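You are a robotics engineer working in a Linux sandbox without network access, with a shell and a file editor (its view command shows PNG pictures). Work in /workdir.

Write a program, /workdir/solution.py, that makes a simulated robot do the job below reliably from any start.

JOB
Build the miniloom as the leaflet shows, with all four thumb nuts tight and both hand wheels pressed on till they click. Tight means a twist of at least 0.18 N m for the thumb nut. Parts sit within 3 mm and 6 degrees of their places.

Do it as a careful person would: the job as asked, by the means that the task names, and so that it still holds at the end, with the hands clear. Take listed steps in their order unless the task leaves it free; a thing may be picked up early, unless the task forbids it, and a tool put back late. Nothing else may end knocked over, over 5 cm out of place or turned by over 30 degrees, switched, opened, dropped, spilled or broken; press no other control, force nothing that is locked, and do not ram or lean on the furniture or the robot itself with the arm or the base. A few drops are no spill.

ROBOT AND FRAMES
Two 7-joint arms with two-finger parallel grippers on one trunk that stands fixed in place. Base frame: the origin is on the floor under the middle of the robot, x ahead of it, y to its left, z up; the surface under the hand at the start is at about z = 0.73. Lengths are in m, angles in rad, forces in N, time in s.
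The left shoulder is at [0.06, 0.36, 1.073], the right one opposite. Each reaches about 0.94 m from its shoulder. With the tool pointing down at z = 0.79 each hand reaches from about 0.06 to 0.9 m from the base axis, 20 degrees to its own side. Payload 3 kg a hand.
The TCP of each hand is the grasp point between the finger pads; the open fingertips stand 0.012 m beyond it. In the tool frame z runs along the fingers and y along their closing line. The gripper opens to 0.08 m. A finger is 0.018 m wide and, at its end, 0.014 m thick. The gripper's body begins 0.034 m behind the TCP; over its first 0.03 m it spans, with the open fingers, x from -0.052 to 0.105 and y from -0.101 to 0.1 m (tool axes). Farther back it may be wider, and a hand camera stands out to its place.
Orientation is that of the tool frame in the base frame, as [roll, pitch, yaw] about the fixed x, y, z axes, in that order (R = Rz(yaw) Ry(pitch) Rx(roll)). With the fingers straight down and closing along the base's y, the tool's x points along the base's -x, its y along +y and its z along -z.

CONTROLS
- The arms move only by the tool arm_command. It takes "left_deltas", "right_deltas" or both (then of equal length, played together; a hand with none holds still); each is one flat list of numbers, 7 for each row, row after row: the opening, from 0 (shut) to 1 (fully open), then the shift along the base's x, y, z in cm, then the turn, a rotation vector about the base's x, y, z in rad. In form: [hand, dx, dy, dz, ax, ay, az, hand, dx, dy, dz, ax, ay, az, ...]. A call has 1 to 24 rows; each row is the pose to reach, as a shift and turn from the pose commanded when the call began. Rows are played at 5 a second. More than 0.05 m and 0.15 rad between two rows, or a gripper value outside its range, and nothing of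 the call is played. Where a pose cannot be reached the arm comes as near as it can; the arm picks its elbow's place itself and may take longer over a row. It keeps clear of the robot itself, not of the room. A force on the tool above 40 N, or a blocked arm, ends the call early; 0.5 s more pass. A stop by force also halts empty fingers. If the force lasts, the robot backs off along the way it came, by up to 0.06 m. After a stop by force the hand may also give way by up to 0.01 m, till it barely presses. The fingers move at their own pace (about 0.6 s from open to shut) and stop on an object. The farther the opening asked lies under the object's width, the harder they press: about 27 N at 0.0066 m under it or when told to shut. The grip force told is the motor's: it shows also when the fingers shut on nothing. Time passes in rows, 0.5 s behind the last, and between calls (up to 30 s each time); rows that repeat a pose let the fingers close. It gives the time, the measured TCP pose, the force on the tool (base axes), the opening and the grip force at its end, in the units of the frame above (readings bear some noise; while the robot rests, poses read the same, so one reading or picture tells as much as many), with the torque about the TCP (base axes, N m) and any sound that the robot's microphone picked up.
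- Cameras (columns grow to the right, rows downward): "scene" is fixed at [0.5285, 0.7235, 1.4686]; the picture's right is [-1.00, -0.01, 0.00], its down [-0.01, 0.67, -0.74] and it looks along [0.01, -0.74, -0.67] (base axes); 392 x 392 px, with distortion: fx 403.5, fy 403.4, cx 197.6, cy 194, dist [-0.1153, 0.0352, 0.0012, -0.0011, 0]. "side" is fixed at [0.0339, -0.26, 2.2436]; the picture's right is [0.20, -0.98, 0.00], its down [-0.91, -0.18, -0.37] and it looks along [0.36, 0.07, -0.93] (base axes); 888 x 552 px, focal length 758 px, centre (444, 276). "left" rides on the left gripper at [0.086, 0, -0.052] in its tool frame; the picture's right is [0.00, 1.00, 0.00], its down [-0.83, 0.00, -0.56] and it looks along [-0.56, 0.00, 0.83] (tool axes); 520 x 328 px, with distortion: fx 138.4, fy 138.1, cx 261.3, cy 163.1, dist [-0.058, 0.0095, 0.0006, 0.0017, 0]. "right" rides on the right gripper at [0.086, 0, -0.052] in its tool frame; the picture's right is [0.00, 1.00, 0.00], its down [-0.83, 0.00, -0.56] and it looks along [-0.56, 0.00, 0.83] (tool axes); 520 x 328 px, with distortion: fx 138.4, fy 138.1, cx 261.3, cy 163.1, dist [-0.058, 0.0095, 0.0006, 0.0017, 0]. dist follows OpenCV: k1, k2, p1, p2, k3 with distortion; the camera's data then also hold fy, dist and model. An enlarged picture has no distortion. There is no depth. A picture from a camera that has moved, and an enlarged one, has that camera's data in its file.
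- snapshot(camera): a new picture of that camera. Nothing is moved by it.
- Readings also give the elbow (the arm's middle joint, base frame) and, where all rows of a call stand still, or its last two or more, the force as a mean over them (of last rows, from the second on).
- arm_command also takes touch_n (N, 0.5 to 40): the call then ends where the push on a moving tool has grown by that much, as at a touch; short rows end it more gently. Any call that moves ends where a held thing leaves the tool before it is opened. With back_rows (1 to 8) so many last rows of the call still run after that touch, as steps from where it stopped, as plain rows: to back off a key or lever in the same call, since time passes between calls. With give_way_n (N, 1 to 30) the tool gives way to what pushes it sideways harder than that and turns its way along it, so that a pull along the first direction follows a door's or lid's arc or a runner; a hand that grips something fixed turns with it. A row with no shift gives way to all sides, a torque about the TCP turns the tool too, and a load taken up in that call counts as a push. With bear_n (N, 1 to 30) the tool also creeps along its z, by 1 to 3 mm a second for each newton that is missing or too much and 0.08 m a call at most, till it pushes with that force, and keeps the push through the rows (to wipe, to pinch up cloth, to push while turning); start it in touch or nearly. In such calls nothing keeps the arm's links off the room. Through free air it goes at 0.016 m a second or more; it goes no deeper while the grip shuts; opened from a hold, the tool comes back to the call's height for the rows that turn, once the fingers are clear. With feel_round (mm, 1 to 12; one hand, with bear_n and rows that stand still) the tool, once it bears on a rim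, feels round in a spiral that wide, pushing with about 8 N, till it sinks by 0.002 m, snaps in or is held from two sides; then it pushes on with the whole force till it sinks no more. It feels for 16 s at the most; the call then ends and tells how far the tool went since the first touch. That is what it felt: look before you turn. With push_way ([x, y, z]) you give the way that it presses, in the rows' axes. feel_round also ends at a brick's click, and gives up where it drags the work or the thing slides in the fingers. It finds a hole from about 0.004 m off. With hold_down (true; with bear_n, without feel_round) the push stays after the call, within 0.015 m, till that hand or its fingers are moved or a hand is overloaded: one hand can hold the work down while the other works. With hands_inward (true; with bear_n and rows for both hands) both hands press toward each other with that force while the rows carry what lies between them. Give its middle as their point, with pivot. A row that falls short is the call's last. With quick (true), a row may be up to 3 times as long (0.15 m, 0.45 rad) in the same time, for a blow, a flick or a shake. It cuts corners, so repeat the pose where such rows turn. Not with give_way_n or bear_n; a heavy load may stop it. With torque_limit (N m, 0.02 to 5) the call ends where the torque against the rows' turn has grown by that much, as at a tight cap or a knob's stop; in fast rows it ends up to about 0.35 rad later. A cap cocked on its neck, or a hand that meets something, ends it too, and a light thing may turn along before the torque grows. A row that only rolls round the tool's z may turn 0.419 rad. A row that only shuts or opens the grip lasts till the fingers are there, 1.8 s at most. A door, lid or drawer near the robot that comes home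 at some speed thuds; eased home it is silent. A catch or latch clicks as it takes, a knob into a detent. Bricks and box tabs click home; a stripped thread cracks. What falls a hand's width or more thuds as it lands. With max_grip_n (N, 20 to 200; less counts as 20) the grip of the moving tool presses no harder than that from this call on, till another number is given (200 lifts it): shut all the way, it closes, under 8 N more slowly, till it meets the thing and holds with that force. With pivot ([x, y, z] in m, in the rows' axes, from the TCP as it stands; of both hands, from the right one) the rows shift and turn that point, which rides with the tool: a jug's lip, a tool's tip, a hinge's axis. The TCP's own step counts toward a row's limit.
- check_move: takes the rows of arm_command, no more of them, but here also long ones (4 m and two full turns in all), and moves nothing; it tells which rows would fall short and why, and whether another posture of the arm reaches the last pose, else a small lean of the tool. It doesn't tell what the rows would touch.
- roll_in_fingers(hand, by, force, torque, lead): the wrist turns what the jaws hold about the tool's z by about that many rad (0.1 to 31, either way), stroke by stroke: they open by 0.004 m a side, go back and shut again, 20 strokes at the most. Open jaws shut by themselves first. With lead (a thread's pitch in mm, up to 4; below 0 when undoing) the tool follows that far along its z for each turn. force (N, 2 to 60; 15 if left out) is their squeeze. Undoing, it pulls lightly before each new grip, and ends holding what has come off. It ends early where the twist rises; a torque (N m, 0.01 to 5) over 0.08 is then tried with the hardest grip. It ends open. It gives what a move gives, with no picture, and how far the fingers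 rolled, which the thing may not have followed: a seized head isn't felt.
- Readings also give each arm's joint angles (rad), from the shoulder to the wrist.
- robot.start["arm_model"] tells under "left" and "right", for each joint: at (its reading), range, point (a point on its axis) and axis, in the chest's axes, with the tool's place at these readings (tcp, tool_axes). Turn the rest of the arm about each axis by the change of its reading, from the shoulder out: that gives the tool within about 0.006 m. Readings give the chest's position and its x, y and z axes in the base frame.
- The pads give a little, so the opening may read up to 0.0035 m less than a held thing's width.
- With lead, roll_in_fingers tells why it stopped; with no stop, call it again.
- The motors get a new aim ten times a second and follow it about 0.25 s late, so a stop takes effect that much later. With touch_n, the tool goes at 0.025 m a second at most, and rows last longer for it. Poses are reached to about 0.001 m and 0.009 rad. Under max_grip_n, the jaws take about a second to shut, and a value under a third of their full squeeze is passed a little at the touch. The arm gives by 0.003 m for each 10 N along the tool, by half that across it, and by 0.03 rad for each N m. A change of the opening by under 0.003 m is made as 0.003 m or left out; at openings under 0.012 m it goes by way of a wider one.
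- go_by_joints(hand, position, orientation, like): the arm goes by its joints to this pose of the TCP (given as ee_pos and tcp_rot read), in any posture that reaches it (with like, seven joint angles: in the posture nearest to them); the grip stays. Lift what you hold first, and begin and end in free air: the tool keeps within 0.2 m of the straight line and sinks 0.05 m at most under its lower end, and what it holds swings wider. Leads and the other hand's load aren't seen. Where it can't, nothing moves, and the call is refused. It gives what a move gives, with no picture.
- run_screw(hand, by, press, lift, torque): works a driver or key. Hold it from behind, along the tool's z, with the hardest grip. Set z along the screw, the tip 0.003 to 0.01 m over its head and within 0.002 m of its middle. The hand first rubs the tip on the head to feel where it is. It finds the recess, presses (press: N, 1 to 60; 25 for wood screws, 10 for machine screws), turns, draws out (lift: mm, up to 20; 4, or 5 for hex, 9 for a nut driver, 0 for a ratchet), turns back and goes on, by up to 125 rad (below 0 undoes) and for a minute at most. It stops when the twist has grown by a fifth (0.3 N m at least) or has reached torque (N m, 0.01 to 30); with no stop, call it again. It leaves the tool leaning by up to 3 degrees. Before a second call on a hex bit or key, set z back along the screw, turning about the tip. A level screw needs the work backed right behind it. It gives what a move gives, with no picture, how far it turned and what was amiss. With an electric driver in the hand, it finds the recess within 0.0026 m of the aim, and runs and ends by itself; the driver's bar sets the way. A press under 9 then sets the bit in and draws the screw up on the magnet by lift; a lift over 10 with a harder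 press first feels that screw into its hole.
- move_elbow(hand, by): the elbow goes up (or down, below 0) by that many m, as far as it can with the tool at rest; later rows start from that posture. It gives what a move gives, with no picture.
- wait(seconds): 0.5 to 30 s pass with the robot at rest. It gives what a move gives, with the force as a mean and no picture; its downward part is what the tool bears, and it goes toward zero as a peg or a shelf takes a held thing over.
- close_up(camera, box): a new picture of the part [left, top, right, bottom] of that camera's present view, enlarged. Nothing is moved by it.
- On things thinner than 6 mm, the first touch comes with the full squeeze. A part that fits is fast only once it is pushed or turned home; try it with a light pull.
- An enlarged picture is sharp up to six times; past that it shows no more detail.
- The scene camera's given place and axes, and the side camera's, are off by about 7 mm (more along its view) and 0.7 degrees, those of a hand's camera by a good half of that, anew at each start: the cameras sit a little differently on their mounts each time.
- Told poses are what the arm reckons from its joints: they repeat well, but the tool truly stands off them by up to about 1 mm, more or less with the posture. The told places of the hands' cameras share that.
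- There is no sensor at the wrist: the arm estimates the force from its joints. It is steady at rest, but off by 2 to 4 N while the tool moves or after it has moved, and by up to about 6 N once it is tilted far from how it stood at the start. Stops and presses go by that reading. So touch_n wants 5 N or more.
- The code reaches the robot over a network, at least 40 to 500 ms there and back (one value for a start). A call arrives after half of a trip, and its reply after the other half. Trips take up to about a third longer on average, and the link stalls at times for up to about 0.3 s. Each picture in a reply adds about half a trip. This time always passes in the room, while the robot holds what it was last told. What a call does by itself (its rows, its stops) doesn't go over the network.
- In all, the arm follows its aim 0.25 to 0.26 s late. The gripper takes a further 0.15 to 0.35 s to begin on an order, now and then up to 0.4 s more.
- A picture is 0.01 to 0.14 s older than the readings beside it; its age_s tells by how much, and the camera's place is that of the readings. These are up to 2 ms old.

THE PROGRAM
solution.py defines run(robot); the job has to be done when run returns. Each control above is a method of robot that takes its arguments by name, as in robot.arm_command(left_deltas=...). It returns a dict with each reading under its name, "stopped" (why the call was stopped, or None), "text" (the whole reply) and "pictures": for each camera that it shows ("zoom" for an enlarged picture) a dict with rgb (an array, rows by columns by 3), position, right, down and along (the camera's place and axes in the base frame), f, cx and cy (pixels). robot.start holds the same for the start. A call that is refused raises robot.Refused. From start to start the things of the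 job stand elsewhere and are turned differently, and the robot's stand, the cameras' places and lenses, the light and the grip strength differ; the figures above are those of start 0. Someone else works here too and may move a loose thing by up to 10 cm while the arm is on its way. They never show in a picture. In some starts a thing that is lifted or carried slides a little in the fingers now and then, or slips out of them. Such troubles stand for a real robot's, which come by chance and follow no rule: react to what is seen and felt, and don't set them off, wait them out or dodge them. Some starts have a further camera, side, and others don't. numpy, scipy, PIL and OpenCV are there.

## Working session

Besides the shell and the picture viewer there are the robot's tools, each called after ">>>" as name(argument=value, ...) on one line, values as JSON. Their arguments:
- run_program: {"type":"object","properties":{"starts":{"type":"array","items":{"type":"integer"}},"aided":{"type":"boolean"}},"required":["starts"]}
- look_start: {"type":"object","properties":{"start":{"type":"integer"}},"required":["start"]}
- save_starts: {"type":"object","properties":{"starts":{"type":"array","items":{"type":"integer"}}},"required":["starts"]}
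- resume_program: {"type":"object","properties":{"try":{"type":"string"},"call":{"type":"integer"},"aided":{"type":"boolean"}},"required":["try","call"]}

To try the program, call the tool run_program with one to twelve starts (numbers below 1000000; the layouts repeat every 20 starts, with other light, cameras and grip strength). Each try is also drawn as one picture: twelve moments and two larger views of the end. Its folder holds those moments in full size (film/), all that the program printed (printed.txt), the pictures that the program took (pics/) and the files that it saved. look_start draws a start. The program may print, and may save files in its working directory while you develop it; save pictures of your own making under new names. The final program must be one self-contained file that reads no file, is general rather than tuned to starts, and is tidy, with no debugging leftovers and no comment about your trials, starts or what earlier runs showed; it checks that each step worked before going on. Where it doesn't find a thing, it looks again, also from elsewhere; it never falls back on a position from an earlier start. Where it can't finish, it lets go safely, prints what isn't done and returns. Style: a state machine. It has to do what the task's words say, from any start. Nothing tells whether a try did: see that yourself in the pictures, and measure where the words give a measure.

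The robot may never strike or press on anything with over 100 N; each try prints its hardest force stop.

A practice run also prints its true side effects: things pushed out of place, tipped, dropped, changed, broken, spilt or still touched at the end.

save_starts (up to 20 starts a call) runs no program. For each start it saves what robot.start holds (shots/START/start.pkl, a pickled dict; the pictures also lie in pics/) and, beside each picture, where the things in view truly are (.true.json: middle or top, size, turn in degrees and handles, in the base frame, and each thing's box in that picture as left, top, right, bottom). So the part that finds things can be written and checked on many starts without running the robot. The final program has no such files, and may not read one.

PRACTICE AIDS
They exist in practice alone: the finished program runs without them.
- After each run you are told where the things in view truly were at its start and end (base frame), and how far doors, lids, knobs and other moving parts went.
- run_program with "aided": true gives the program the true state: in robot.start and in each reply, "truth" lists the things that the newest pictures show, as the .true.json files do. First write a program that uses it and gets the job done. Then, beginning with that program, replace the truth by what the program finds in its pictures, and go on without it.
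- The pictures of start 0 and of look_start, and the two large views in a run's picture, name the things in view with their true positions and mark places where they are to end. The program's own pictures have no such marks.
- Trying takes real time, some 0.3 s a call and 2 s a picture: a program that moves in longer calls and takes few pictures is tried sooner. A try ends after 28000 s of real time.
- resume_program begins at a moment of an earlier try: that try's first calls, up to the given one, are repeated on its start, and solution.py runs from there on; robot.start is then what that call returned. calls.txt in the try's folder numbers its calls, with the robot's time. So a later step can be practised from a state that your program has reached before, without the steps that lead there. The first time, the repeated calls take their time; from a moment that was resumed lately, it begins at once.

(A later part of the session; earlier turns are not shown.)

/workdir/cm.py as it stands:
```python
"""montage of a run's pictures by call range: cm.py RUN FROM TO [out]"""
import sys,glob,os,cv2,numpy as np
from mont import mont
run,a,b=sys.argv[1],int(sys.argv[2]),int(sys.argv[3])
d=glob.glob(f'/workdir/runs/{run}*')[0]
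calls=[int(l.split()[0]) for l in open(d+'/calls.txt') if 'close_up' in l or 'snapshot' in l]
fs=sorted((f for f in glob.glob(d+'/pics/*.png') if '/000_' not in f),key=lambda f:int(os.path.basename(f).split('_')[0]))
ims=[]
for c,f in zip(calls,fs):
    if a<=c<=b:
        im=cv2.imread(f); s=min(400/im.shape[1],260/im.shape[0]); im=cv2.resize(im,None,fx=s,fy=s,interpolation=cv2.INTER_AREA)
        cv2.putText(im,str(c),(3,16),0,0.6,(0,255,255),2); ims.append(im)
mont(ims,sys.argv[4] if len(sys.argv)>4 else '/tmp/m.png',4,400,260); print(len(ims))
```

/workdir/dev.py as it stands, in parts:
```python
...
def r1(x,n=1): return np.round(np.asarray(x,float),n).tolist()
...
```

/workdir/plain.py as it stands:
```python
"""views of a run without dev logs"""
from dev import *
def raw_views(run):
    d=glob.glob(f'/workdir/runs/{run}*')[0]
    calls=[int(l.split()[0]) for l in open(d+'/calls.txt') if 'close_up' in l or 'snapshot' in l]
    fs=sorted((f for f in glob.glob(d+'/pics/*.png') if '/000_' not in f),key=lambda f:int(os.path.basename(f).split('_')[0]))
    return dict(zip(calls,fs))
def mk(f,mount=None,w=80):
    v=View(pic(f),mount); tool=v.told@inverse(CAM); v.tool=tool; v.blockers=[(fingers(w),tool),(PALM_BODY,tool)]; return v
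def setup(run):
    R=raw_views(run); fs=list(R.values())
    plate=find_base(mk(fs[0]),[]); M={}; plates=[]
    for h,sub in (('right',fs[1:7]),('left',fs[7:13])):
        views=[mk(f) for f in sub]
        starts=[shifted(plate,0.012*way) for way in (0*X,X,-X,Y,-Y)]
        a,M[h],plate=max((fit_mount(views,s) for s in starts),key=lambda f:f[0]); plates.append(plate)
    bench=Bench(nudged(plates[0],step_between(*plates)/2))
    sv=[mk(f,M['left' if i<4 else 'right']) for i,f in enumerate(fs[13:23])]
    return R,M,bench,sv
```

View /tmp/m1.png

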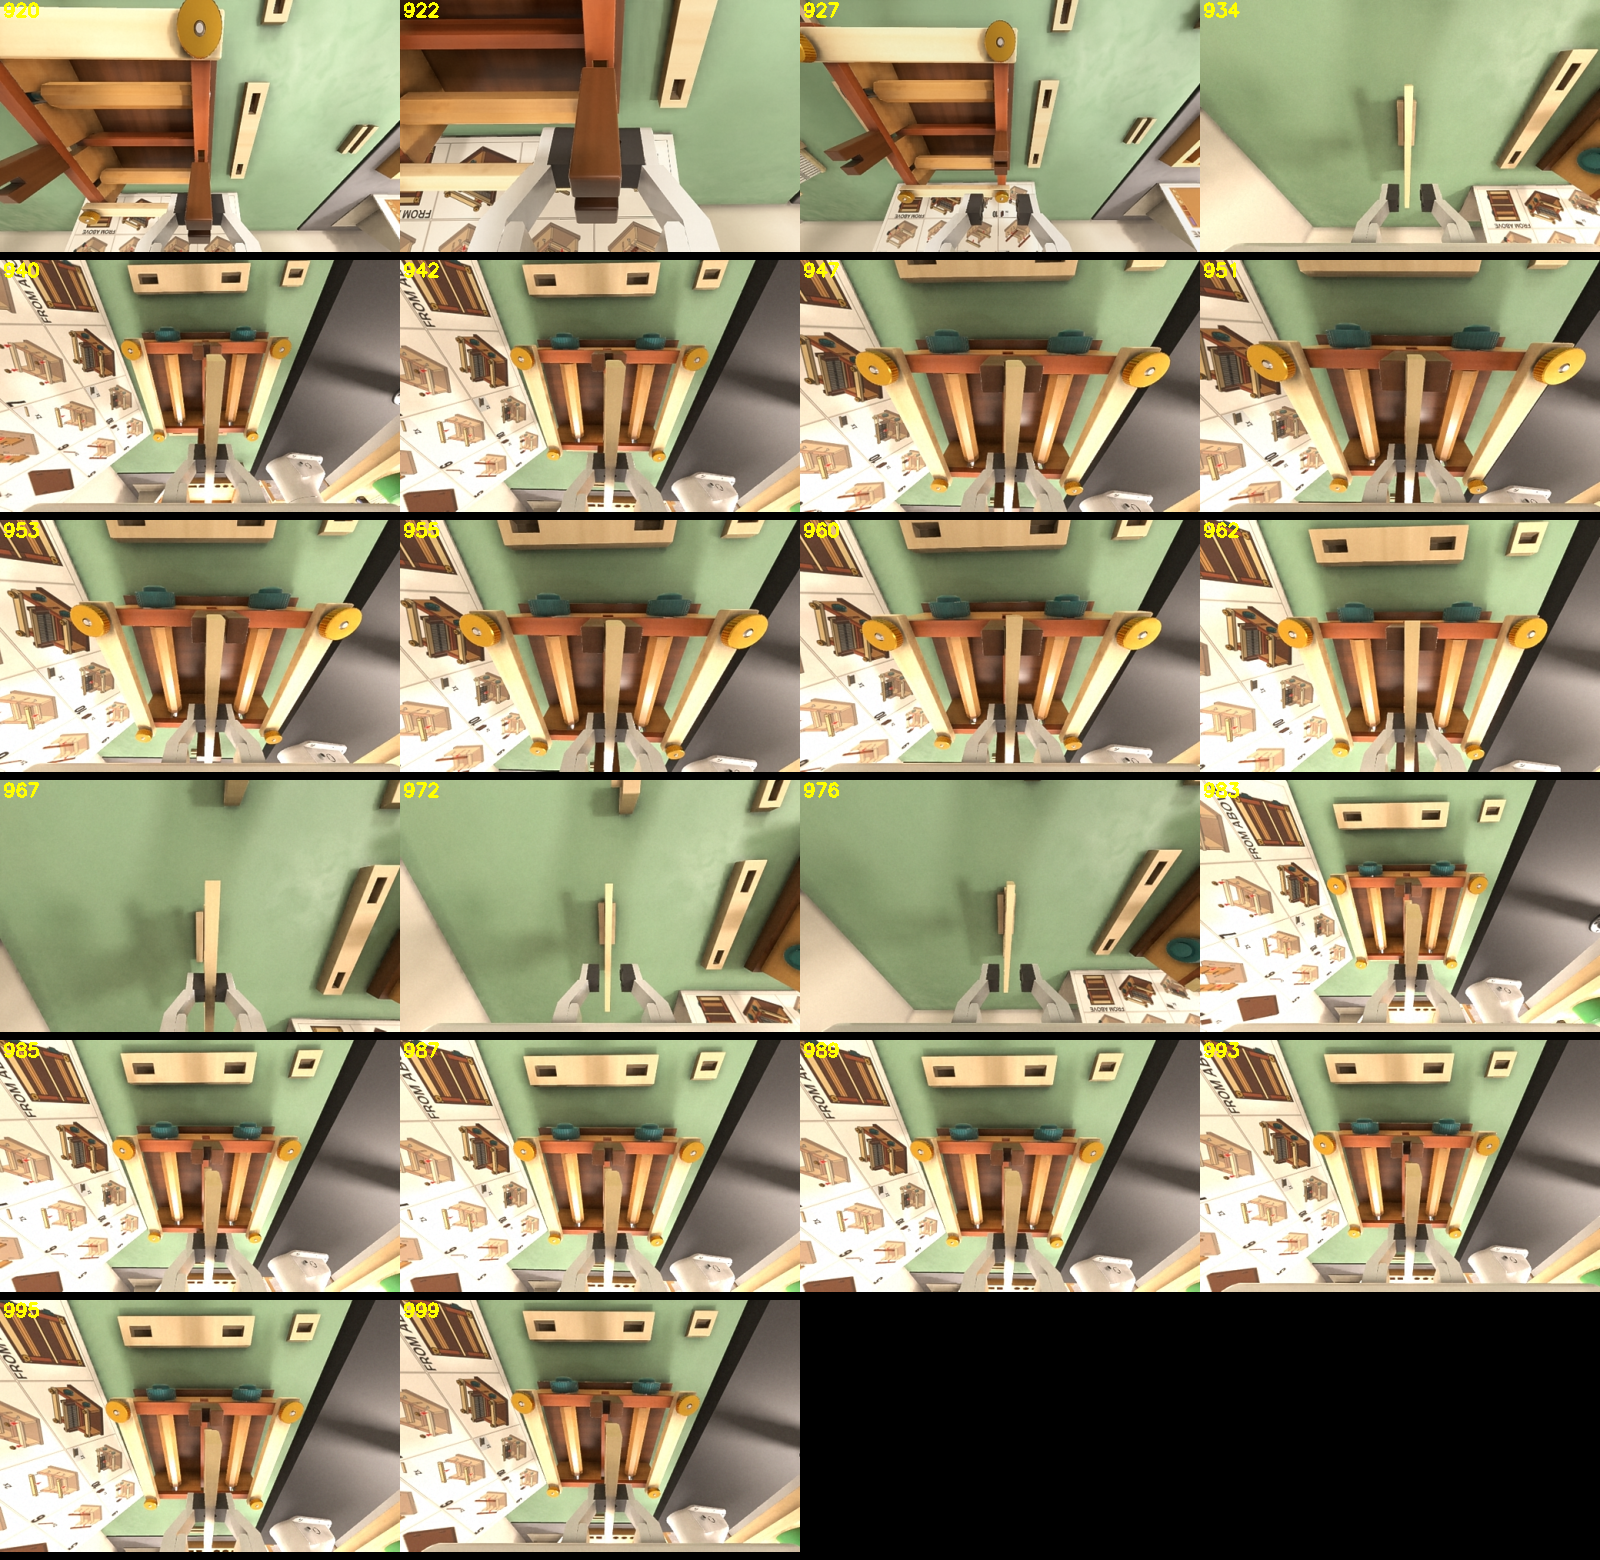

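```bash
cd /workdir && grep -n "heddle\|ENTRIES\|'block'" src/b_kit.py src/e_bench.py src/g_find.py; grep -n "^def fit_held" -A62 src/g_find.py; grep -n "^def fit_loom" -A25 src/g_find.py; cat dev.py | head -70
```

```text
src/b_kit.py:36:    'block': Shape([box((s * 4.6, s * 18), 8, (0, 52)) for s in BOTH] + [box(4.6, 8, (0, 38)), box(10, 4, (-9, 0))]),
src/b_kit.py:37:    'heddle': Shape([box(102, 4, (-18, 0)), box(79, 1, (-70, -18)), box(81, 4, (-82, -70))]),
src/b_kit.py:42:    'heddle rest': Shape([box(40, (s * 4.4, s * 12.4), (0, 16)) for s in BOTH]),
src/b_kit.py:50:RESTS = [('stretcher rest', at(25, 403, -PLATE)), ('heddle rest', at(25, -403, -PLATE))]
src/b_kit.py:55:RESTING = [('heddle', at(25, -403, 64)), ('stretcher', at(25, 403, 12))]
src/b_kit.py:68:    'block': [at(0, s * 90, 76) for s in BOTH],
src/b_kit.py:69:    'heddle': [at(0, 0, 132, 90)],
src/b_kit.py:73:ENTRIES = {'frame': (13,), 'stretcher': (56,), 'beam': (34,), 'keeper': (35,), 'rail': (25,), 'nut': (13,),
src/b_kit.py:74:           'wheel': (13,), 'block': (9,), 'heddle': (78, 14)}
src/b_kit.py:88:    'block': ((0.44, 0.14, -0.48), (0.14, 0.12, 0.30)),
src/b_kit.py:89:    'heddle': ((0.25, -0.04, 0.22), (0.07, 0.12, 0.30)),
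src/g_find.py:296:    firm = [part for part in bench.fitted if part.kind in ('frame', 'keeper', 'block')]
327:def fit_held(part, held, tool, views, others):
328-    """Fits a part in the fingers; `held` is its pose in the tool's frame as last known. If that no longer matches,
329-    the ways it can slide between the pads are tried. A long part's slide also shows in how wide it looks."""
330-    def attempt(grip, slide, freedom, reaches, fine=False):
331-        start = grip @ pose(np.array([slide[0], 0, slide[1]]) * MM, turn(Y * np.radians(slide[2])))
332-        return fit([(part.shape, held)], start, views, others, freedom, reaches, tool[:3, :3], fine=fine)
333-
334-    def depth_change(found):
335-        return abs((found.frame - kept.frame)[:3, 3] @ unit(views[0].eye - tool[:3, 3])) / MM
336-
337-    best = kept = attempt(tool, (0, 0, 0), (1.5, 0.7, 1, 0.3, 1, 0.4), (2.5, 2, 1.5, 1, 1))
338-    while best.merit < 1.5:
339-        slid = max((attempt(best.frame, slide, (4, 0.5, 3, 0.2, 4, 0.3), (4, 3, 2, 1.5, 1))
340-                    for slide in itertools.product((0, -6, 6), (0, -5, 7), (0, -5, 5, -11, 11))),
341-                   key=lambda found: found.merit - 0.02 * depth_change(found))
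342-        if slid.merit < best.merit + 0.1:
343-            break
344-        best = slid
345-    doubt = length(step_between(kept.frame, best.frame)[3:]) + 0.05 * depth_change(best)
346-    best = best if best.merit > kept.merit + 0.1 + min(doubt, 0.35) else kept
347-    if part.kind in LONG_GRIPS:
348-        if kept.weakest < 0.35:
349-            slid = max((attempt(tool, (*far * held[:3:2, 0], 0), (4, 0.7, 2, 0.2, 2, 0.3), (4, 3, 2, 1.5, 1))
350-                        for far in range(-100, 101, 4)), key=lambda found: found.merit)
351-            best = slid if slid.merit > max(best.merit - 0.1, 1.45) else best
352-        for _ in range(4):
353-            best = attempt(best.frame, (0, 0, 0), (3, 0.7, 3, 0.3, 4, 0.4), (1.5, 1, 1, 0.7, 0.7), True)
354-        change = step_between(ALONE, inverse(kept.frame) @ best.frame)
355-        best = best if (np.abs(change[::2]) > (1.5 * MM, 3 * MM, 0.025)).any() else kept
356-    best.frame = inverse(tool) @ best.frame @ held
357-    return best
294:def fit_loom(bench, views, spread, plate):
295-    """Fits the plate together with the parts that sit firmly on it, from several starts if the first fits badly."""
296-    firm = [part for part in bench.fitted if part.kind in ('frame', 'keeper', 'block')]
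297-    members = [(bench.plate.shape, ALONE)] + [(part.shape, part.seat) for part in firm]
298-    others = [body for body in bench.bodies(bench.plate, *firm) if length(body.centre - bench.plate.centre) < 0.22]
299-
300-    def attempt(shift):
301-        start = shifted(plate, shift * MM)
302-        return fit(members, start, views, others, (spread, spread, 1, 0.2, 0.2, spread / 3),
303-                   np.geomspace(spread, 1, 6), expected=levelled(start))
304-
305-    best = attempt(0 * X)
306-    if best.merit < 1.2:
307-        rival = max((attempt(far * way) for far in (6, -6, 13, -13) for way in (X, Y)), key=lambda found: found.merit)
308-        best = rival if rival.merit > best.merit + 0.15 else best
309-    return best
310-
311-
312-def find_base(view, known):
313-    """The base plate as one view gives it, or None."""
314-    scene = Scene([view], Body('table', pose((0.47, 0.1, TABLE_Z))), known)
315-    frames = Volume('base', scene.backdrops, (0.2, -0.45), (0.9, 0.4), True).candidates()
316-    sighting = max((scene.locate('base', start, 20) for frame in frames for start in (frame, pose(frame[:3, 3]))),
317-                   key=lambda found: found.sure, default=None)
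318-    if sighting is None or sighting.support < 0.4:
319-        return None
import glob,json,os,sys
for _f in sorted(glob.glob('/workdir/src/*.py')): exec(compile(open(_f).read(),_f,'exec'))
from mont import mont
def pic(f):
    j=json.load(open(f[:-3]+'json')); j['rgb']=cv2.imread(f)[...,::-1].copy(); return j
def ray(v,px):
    d=np.r_[(np.array(px)-v.centre)/v.focal,1]; return v.camera[:3,:3]@d
def hit(v,px,axis,val):
    d=ray(v,px); return v.eye+d*(val-v.eye[axis])/d[axis]
def overlay(v,bodies,s=2,others=()):
    im=cv2.resize(v.rgb[...,::-1].astype(np.uint8),None,fx=s,fy=s,interpolation=cv2.INTER_CUBIC)
    for i,(sh,T) in enumerate(bodies):
        e=Edges(v,sh,T,[b for k,b in enumerate(bodies) if k!=i]+list(others))
        px=v.project(carry(T,sh.points[e.index]))[0]
        for p,o in zip(px,e.outline): cv2.circle(im,tuple(np.int32(((p+.5)*s-.5)*16)),12,(255,0,255) if o else (255,255,0),-1,cv2.LINE_AA,4)
    return im
def ortho(v,origin,u,w,ur,wr,ppm=4,grid=10):
    a=np.arange(ur[0]*ppm,ur[1]*ppm)/ppm; b=np.arange(wr[1]*ppm,wr[0]*ppm,-1)/ppm
    P=np.array(origin)+MM*(a[None,:,None]*np.array(u)+b[:,None,None]*np.array(w))
    px,ok=v.project(P); im=(sample(v.rgb,px)*ok[...,None])[...,::-1].astype(np.uint8).copy(); o=im.copy()
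    for i,x in enumerate(a):
        if x%grid==0: o[:,i]=255; cv2.putText(im,f'{x:.0f}',(i+1,10),0,0.33,(0,255,255),1) if x%(2*grid)==0 else 0
    for i,x in enumerate(b):
        if x%grid==0: o[i]=255; cv2.putText(im,f'{x:.0f}',(1,i-1),0,0.33,(0,255,255),1)
    return cv2.addWeighted(im,0.8,o,0.2,0)
import pickle
Grasp.rough=False
def state(run,call):
    class U(pickle.Unpickler):
        def persistent_load(s,p): return None if p[0]=='robot' else globals()[p[1]] if p[0]=='class' else SHAPES[p[1]] if p[0]=='shape' else np.zeros(p[1],np.float32)
    return U(open(glob.glob(f'/workdir/runs/{run}*/s{call:03d}.pkl')[0],'rb')).load()[0]
def r1(x,n=1): return np.round(np.asarray(x,float),n).tolist()
CAM=pose((.086,0,-.052),np.array([[0,1,0],[-.829,0,-.559],[-.559,0,.829]]).T)
def views_of(run,a,b,B,hands=None):
    d=glob.glob(f'/workdir/runs/{run}*')[0]; out=[]
    if os.path.exists(d+'/looks.pkl'):
        f=open(d+'/looks.pkl','rb'); L=[]
        while f.peek(1): L.append(pickle.load(f))
        J={f:json.load(open(f)) for f in glob.glob(d+'/pics/*.json') if 'true' not in f}
        for n,meta,mount,tool,width in L:
            if a<n<=b:
                f=min(J,key=lambda f:length(np.subtract(J[f]['position'],meta['position']))+abs(J[f]['cx']-meta['cx'])+abs(J[f].get('age_s',0)-meta.get('age_s',0))+length(np.subtract(J[f]['right'],meta['right'])))
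                v=View(pic(f[:-4]+'png'),mount,[(fingers(round(width*1e3)),tool),(PALM_BODY,tool)]); v.n=n; out.append(v)
        return out
    calls=[int(l.split()[0]) for l in open(d+'/calls.txt') if 'close_up' in l or 'snapshot' in l]
    for n,f in zip(calls,sorted(f for f in glob.glob(d+'/pics/*.png') if '/000_' not in f)):
        if a<n<=b:
            v=View(pic(f)); tool=v.told@inverse(CAM); h={'L':'left','R':'right'}[hands[len(out)]]
            v.remount(B.arms[h].mount); v.blockers=[(fingers(80),tool),(PALM_BODY,tool)]; v.n=n; out.append(v)
    return out
KN={'side frame':'frame','keeper strip':'keeper','cross rail':'rail','loom beam':'beam','heddle block':'block','stretcher':'stretcher','small heddle':'heddle','thumb nut':'nut','hand wheel':'wheel'}
def true_body(t):
    k=KN[t['name']]; yaw=t['yaw']+{'frame':90,'keeper':90,'beam':-90,'block':90,'wheel':180}.get(k,0)
    R=turn(Z*np.radians(yaw)); c=SHAPES[k].corners; mid=(c.min(0)+c.max(0))/2
    b=Body(k,pose(np.array(t['centre'])-R@mid,R)); b.t=t; return b
def looks(run):
    f=open(glob.glob(f'/workdir/runs/{run}*')[0]+'/looks.pkl','rb'); L=[]
    while f.peek(1): L.append(pickle.load(f))
    return L
def truth_of(run,a,b):
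    T={(t['name'],tuple(np.round(t['centre'],2))):t for n,m,*_ in looks(run) if a<n<=b for t in m['truth'] or () if t['name'] in KN}
    return [true_body(t) for t in T.values()]
def steps(run):
    return [(int(l.split()[0]),l.split()[3]) for l in open(glob.glob(f'/workdir/runs/{run}*')[0]+'/log.txt') if l[:1].isdigit()]
def spans(run,name):
    S=steps(run); return [(a,b) for (a,n),(b,_) in zip(S,S[1:]) if n==name]
def tile(ims,cols,w,out='pics/a.jpg'):
    ims=[cv2.resize(i,(w,int(w*ims[0].shape[0]/ims[0].shape[1])),interpolation=cv2.INTER_AREA) for i in ims]; ims+=[ims[0]*0]*(-len(ims)%cols)
    cv2.imwrite('/workdir/'+out,np.vstack([np.hstack(ims[i:i+cols]) for i in range(0,len(ims),cols)]))
bgr=lambda v:v.rgb[...,::-1].astype(np.uint8)
```

```bash
cd /workdir && cat src/b_kit.py; python3 cm.py 053_start487 1000 1110 /tmp/m1.png; sed -n 1010,1110p runs/053_start487/calls.txt | awk '{printf "%s:%s:%s ", $1,$2,substr($4,1,2)}'
```

```text
# ---------------------------------------------------------------- the kit (sizes in mm)
# A part's own x runs along it and its own z points up as it is fitted.
# The loom's frame has its origin in the middle of the base plate's top.

TABLE_Z = 0.73
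PLATE = 20
BOTH = (1, -1)


def at(x, y, z, degrees=0):
    return pose(np.array([x, y, z]) * MM, turn(Z * np.radians(degrees)))


def side_frame_shape():
    solids = [box(6.5, 8, (0, 24))]
    for s in BOTH:
        solids += [box((s * 6.5, s * 59.5), 8, (0, 66)), box((s * 59.5, s * 70.5), 8, (0, 40.7)),
                   box((s * 70.5, s * 125), 8, (0, 66)), box((s * 55, s * 85), 5, (-13, 0)),
                   rod(2, 3, 66, 101, (s * 108, 0), 12)]
    return Shape(solids)


BEAM_TIP = Shape([rod(0, 3.2, 99, 111, facets=12)], spacing=1.2)
SHAPES = {
    'base': Shape([box(130, 110, (-PLATE, 0))],
                  [box((s * 54.7, s * 85.3), (t * 84.7, t * 95.3), (-15, 0)) for s in BOTH for t in BOTH]),
    'frame': side_frame_shape(),
    'stretcher': Shape([box(98, 6, (-16, 0)), box(81.5, 3.2, (-30, -16))]),
    'beam': Shape([rod(0, 14.07, -79.7, 79.7, facets=8, smooth=False), rod(0, 5, -100, 99, facets=12), *BEAM_TIP.solids]),
    'keeper': Shape([box(125, 8, 5)], [rod(2, 3.6, -5, 5, (s * 108, 0), 16) for s in BOTH] + [box(10.4, 4.4, 5)]),
    'rail': Shape([box(105, 12, 6)], [rod(2, 3.8, -6, 6, (s * 90, 0), 16) for s in BOTH]),
    'nut': Shape([rod(2, 12.7, -2, 6), rod(2, 7, -6, -2, facets=16)], [rod(2, 3.3, -6, 6, facets=16)]),
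    'wheel': Shape([rod(0, 21, -7, 7, facets=32), rod(0, 12.4, 7, 13)]),
    'block': Shape([box((s * 4.6, s * 18), 8, (0, 52)) for s in BOTH] + [box(4.6, 8, (0, 38)), box(10, 4, (-9, 0))]),
    'heddle': Shape([box(102, 4, (-18, 0)), box(79, 1, (-70, -18)), box(81, 4, (-82, -70))]),
    'frame rest': Shape([box(99.5, 15.3, (0, 17))], [box((s * 54.7, s * 85.3), 5.3, (2, 17)) for s in BOTH]),
    'block rest': Shape([box(18, 12.3, (0, 13))], [box(10.5, 4.5, (2, 13))]),
    'wheel rest': Shape([box(15, 10, (0, 42))]),
    'stretcher rest': Shape([box(30, (s * 3.6, s * 15), (0, 14)) for s in BOTH]),
    'heddle rest': Shape([box(40, (s * 4.4, s * 12.4), (0, 16)) for s in BOTH]),
    'leaflet': Shape([Prism([(0, 0), (274, 115), (274, 120), (0, 120)], 1, -212, 212)], spacing=7),
    'tray': Shape([box(155, (0, 300), (0, 33))], spacing=6),
    'table': Shape([box((-222, 425), (-752, 462), (-10, 0))], spacing=100),
    'wall': Shape([box(500, 10, (0, 600))], spacing=10),
}

# The kit's rests, and the parts that may stand in them, round the base plate.
RESTS = [('stretcher rest', at(25, 403, -PLATE)), ('heddle rest', at(25, -403, -PLATE))]
RESTS += [('frame rest', at(25, s * 180, -PLATE)) for s in BOTH]
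RESTS += [('block rest', at(-155, s * 184.7, -PLATE)) for s in BOTH]
RESTS += [('wheel rest', at(-155, y, -PLATE)) for y in (395, -375)]
SURROUNDINGS = [('tray', at(-15, 512, -PLATE)), ('leaflet', at(195, 725, -PLATE)), ('wall', at(0, -810, -PLATE))]
RESTING = [('heddle', at(25, -403, 64)), ('stretcher', at(25, 403, 12))]
RESTING += [('frame', at(25, s * 180, -3.5)) for s in BOTH]
RESTING += [('wheel', at(-155, y, 11, -90)) for y in (378, -392)]

# The leaflet's steps, in order: the kind of part and its seats in the loom.
SEATS = {
    'frame': [at(0, s * 90, 0) for s in BOTH],
    'stretcher': [at(0, 0, 40, 90)],
    'beam': [at(s * 65, 0, 45.7, -90) for s in BOTH],
    'keeper': [at(0, s * 90, 71) for s in BOTH],
    'rail': [at(s * 108, 0, 82, 90) for s in BOTH],
    'nut': [at(s * 108, t * 90, 94) for s in BOTH for t in BOTH],
    'wheel': [at(s * 65, -107, 45.7, -90) for s in BOTH],
    'block': [at(0, s * 90, 76) for s in BOTH],
    'heddle': [at(0, 0, 132, 90)],
}

# How far short of its seat a part first meets the loom, and where it meets it again.
ENTRIES = {'frame': (13,), 'stretcher': (56,), 'beam': (34,), 'keeper': (35,), 'rail': (25,), 'nut': (13,),
           'wheel': (13,), 'block': (9,), 'heddle': (78, 14)}

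# Colours as tints() gives them (red over green, green over blue, brightness), and their spreads.
COLOURS = {
    'table': ((0.00, 0.00, -0.01), (0.03, 0.05, 0.30)),
    'rest': ((0.30, 0.03, -0.10), (0.07, 0.12, 0.38)),
    'base': ((0.54, 0.09, -0.18), (0.07, 0.12, 0.30)),
    'frame': ((0.43, 0.27, 0.20), (0.08, 0.12, 0.30)),
    'stretcher': ((0.66, 0.16, 0.06), (0.10, 0.12, 0.35)),
    'beam': ((0.42, 0.23, 0.28), (0.07, 0.12, 0.30)),
    'keeper': ((0.70, 0.19, -0.03), (0.09, 0.12, 0.30)),
    'rail': ((0.26, 0.01, 0.35), (0.07, 0.12, 0.30)),
    'nut': ((0.39, 0.69, 0.05), (0.11, 0.32, 0.30)),
    'wheel': ((-0.37, -0.15, -0.48), (0.15, 0.12, 0.34)),
    'block': ((0.44, 0.14, -0.48), (0.14, 0.12, 0.30)),
    'heddle': ((0.25, -0.04, 0.22), (0.07, 0.12, 0.30)),
    'glare': ((0.20, -0.22, 0.50), (0.07, 0.12, 0.20)),
    'other': ((0.25, -0.10, -0.30), (0.20, 0.30, 0.70)),
}

# ---------------------------------------------------------------- the hand (tool frame, mm)

DOWN = np.diag([-1.0, 1.0, -1.0])
FULL_OPENING = 0.08
PALM = Shape([Prism([(-34, -20), (-34, 20), (-95, 32), (-125, 32), (-125, -32), (-95, -32)], 1, -102, 102),
              box((-53, -20), 18, (-90, -47)),
              Prism([(-49, 91), (-75, 109), (-125, 25), (-90, 25), (-60, 70)], 1, -17, 17),
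              rod(2, 62, -270, -125, facets=8)], spacing=7)
PALM_BODY = Shape(PALM.solids[:1], spacing=20)


@functools.lru_cache(maxsize=None)
def fingers(opening):
    """Both fingers at an opening in whole mm."""
    inner = opening / 2
    outline = [(inner, 12), (inner, -34), (inner + 27, -34), (inner + 27, -24), (inner + 14, 12)]
    return Shape([Prism([(s * y, z) for y, z in outline[::s]], 0, -9.5, 9.5) for s in BOTH], spacing=6)
28
1010:2026.2:ar 1011:2026.4:cl 1012:2029.8:ar 1013:2030.0:cl 1014:2031.9:ar 1015:2037.1:ar 1016:2045.8:ar 1017:2046.0:cl 1018:2051.9:ar 1019:2053.7:ar 1020:2055.0:ar 1021:2055.2:cl 1022:2057.8:ar 1023:2057.9:cl 1024:2060.8:ar 1025:2061.0:cl 1026:2063.4:ar 1027:2063.6:ch 1028:2067.8:ar 1029:2070.7:ar 1030:2070.8:cl 1031:2074.1:ar 1032:2091.3:ar 1033:2095.1:ar 1034:2095.3:ch 1035:2096.8:ar 1036:2098.1:ar 1037:2098.3:cl 1038:2101.3:ar 1039:2116.4:ar 1040:2120.5:ar 1041:2122.8:ar 1042:2123.0:ch 1043:2125.3:ar 1044:2126.6:ar 1045:2127.7:ar 1046:2129.6:ar 1047:2131.5:ar 1048:2134.4:ar 1049:2134.6:cl 1050:2137.4:ar 1051:2137.6:cl 1052:2140.4:ar 1053:2142.1:go 1054:2142.3:cl 1055:2145.5:ar 1056:2147.0:go 1057:2147.2:cl 1058:2152.2:ch 1059:2152.4:ch 1060:2156.8:ar 1061:2157.0:cl 1062:2160.2:ar 1063:2162.5:ar 1064:2164.4:ar 1065:2166.3:ar 1066:2171.2:ar 1067:2172.8:go 1068:2173.0:cl 1069:2176.2:ar 1070:2176.4:cl 1071:2177.9:ar 1072:2183.0:ar 1073:2184.1:ar 1074:2186.2:ar 1075:2186.4:cl 1076:2189.1:ar 1077:2189.3:cl 1078:2194.1:ar 1079:2194.4:ch 1080:2198.7:ar 1081:2201.6:ar 1082:2201.8:cl 1083:2205.5:ar 1084:2208.3:ar 1085:2210.8:ar 1086:2210.9:cl 1087:2211.4:ch 1088:2211.6:ch 1089:2213.1:ar 1090:2213.2:cl 1091:2216.6:ar 1092:2218.8:ar 1093:2220.8:ar 1094:2222.6:ar 1095:2227.4:ar 1096:2228.5:ar 1097:2228.7:cl 1098:2231.9:ar 1099:2232.1:cl 1100:2234.1:ar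 1101:2239.2:ar 1102:2240.3:ar 1103:2242.4:ar 1104:2242.6:cl 1105:2244.2:ar 1106:2246.9:ar 1107:2248.8:ar 1108:2251.3:ar 1109:2251.5:cl 1110:2255.8:ar 
```

```bash
cd /workdir && cat > /tmp/h487.py <<'E'
from plain import *
import pickle
R,M,bench,sv=setup('053_start487')
pickle.dump((M,bench.origin),open('/tmp/m487.pkl','wb'))
print(r1(bench.origin[:3,3]*1e3))
for c,f in R.items():
    if 930<c<1120:
        v=mk(f,M['right']); print(c,r1(v.tool[:3,3]*1e3),r1(v.tool[:3,0],2),r1(v.tool[:3,2],2),v.rgb.shape)
E
time python3 /tmp/h487.py
```

```text
[405.0, -34.6, 750.0]
934 [439.9, -437.4, 881.0] [-1.0, 0.0, -0.0] [0.0, 0.0, -1.0] (327, 520, 3)
940 [404.2, -52.8, 980.3] [-0.01, -1.0, -0.01] [-0.01, 0.01, -1.0] (327, 520, 3)
942 [403.6, -51.9, 955.7] [-0.0, -1.0, 0.01] [0.02, -0.01, -1.0] (327, 520, 3)
947 [403.6, -51.3, 891.1] [-0.0, -1.0, 0.01] [0.02, -0.01, -1.0] (327, 520, 3)
951 [407.2, -49.6, 878.6] [0.01, -1.0, 0.04] [0.0, -0.04, -1.0] (327, 520, 3)
953 [408.0, -50.7, 893.9] [0.01, -1.0, 0.03] [0.01, -0.03, -1.0] (327, 520, 3)
955 [403.4, -51.5, 890.0] [-0.0, -1.0, 0.04] [0.02, -0.04, -1.0] (327, 520, 3)
960 [403.4, -55.1, 890.2] [-0.01, -1.0, 0.05] [0.01, -0.05, -1.0] (327, 520, 3)
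962 [404.6, -52.2, 899.1] [-0.01, -0.99, 0.11] [0.02, -0.11, -0.99] (327, 520, 3)
967 [441.4, -435.3, 842.1] [-0.96, -0.01, 0.27] [-0.27, -0.02, -0.96] (327, 520, 3)
972 [435.4, -435.6, 877.1] [-0.97, 0.02, 0.22] [-0.22, -0.02, -0.97] (327, 520, 3)
976 [420.2, -438.2, 881.3] [-1.0, -0.0, -0.0] [0.0, 0.01, -1.0] (327, 520, 3)
983 [404.7, -73.3, 977.3] [-0.01, -1.0, -0.0] [0.0, 0.0, -1.0] (327, 520, 3)
985 [402.9, -68.0, 957.2] [-0.0, -1.0, -0.02] [0.01, 0.02, -1.0] (327, 520, 3)
987 [403.2, -67.1, 953.9] [-0.0, -1.0, 0.0] [0.02, -0.0, -1.0] (327, 520, 3)
989 [402.2, -65.6, 950.4] [0.0, -1.0, 0.01] [0.01, -0.01, -1.0] (327, 520, 3)
993 [401.8, -64.0, 950.6] [-0.0, -1.0, 0.02] [0.0, -0.02, -1.0] (327, 520, 3)
995 [401.7, -64.1, 946.3] [0.0, -1.0, 0.02] [-0.01, -0.02, -1.0] (327, 520, 3)
999 [400.6, -63.9, 950.1] [0.01, -1.0, 0.01] [0.0, -0.01, -1.0] (327, 520, 3)
1001 [400.2, -62.2, 942.1] [0.01, -1.0, 0.04] [-0.01, -0.04, -1.0] (327, 520, 3)
1003 [400.1, -62.6, 938.4] [0.01, -1.0, 0.07] [-0.02, -0.07, -1.0] (327, 520, 3)
1007 [398.3, -62.9, 943.3] [0.01, -1.0, 0.07] [-0.02, -0.07, -1.0] (327, 520, 3)
1009 [398.9, -59.1, 936.0] [0.0, -1.0, 0.06] [-0.04, -0.06, -1.0] (327, 520, 3)
1011 [399.4, -57.8, 940.4] [-0.0, -1.0, -0.01] [-0.05, 0.01, -1.0] (327, 520, 3)
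1013 [398.0, -45.0, 938.2] [-0.0, -1.0, -0.0] [-0.06, 0.0, -1.0] (327, 520, 3)
1017 [397.2, -57.7, 835.4] [0.02, -0.99, -0.13] [-0.08, 0.13, -0.99] (327, 520, 3)
1021 [396.5, -45.8, 944.8] [0.0, -1.0, 0.07] [-0.08, -0.07, -0.99] (327, 520, 3)
1023 [397.1, -47.0, 927.3] [0.0, -1.0, 0.08] [-0.07, -0.08, -0.99] (327, 520, 3)
1025 [395.9, -38.8, 927.3] [0.01, -0.98, -0.18] [-0.06, 0.18, -0.98] (327, 520, 3)
1030 [457.5, -425.5, 824.7] [-0.96, -0.02, -0.27] [0.27, 0.06, -0.96] (327, 520, 3)
1037 [457.6, -426.5, 825.3] [-0.92, -0.02, -0.4] [0.4, 0.04, -0.92] (327, 520, 3)
1049 [450.8, -416.3, 1007.4] [-0.61, 0.77, -0.15] [0.09, -0.12, -0.99] (327, 520, 3)
1051 [440.1, -434.5, 1007.5] [-0.98, 0.1, -0.15] [0.15, -0.02, -0.99] (327, 520, 3)
1054 [448.5, -456.4, 1007.4] [-0.69, -0.71, -0.15] [0.1, 0.11, -0.99] (327, 520, 3)
1057 [475.4, -460.7, 1007.5] [0.32, -0.93, -0.16] [-0.05, 0.15, -0.99] (327, 520, 3)
1061 [526.3, -426.0, 888.1] [-0.99, 0.04, 0.12] [-0.12, 0.01, -0.99] (327, 520, 3)
1068 [404.5, -33.7, 980.8] [-0.01, -1.0, -0.0] [0.0, 0.0, -1.0] (327, 520, 3)
1070 [403.7, -34.4, 953.1] [-0.0, -1.0, 0.05] [0.02, -0.05, -1.0] (327, 520, 3)
1075 [403.6, -34.8, 888.5] [0.0, -1.0, 0.05] [0.02, -0.05, -1.0] (327, 520, 3)
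1077 [403.0, -33.3, 888.5] [0.02, -1.0, -0.09] [0.04, 0.09, -0.99] (327, 520, 3)
1082 [524.7, -423.8, 851.5] [-0.99, 0.01, -0.16] [0.16, -0.03, -0.99] (327, 520, 3)
1086 [524.4, -426.7, 887.7] [-0.98, 0.05, -0.2] [0.2, -0.01, -0.98] (327, 520, 3)
1090 [504.1, -425.4, 892.7] [-0.99, 0.05, -0.09] [0.09, -0.0, -1.0] (327, 520, 3)
1097 [404.7, -56.1, 979.0] [-0.01, -0.98, -0.21] [-0.0, 0.21, -0.98] (327, 520, 3)
1099 [404.6, -56.4, 962.2] [-0.01, -0.97, -0.22] [0.01, 0.22, -0.97] (327, 520, 3)
1104 [403.3, -55.1, 895.0] [0.0, -0.97, -0.23] [0.01, 0.23, -0.97] (327, 520, 3)
1109 [403.3, -55.0, 944.8] [0.0, -0.97, -0.22] [0.02, 0.22, -0.97] (327, 520, 3)
1115 [404.9, -54.4, 949.6] [-0.01, -0.98, -0.21] [0.0, 0.21, -0.98] (327, 520, 3)
1119 [390.3, -8.2, 1007.9] [-0.62, 0.77, -0.15] [0.1, -0.12, -0.99] (327, 520, 3)
real	0m4.784s
user	0m4.930s
sys	0m0.170s
```

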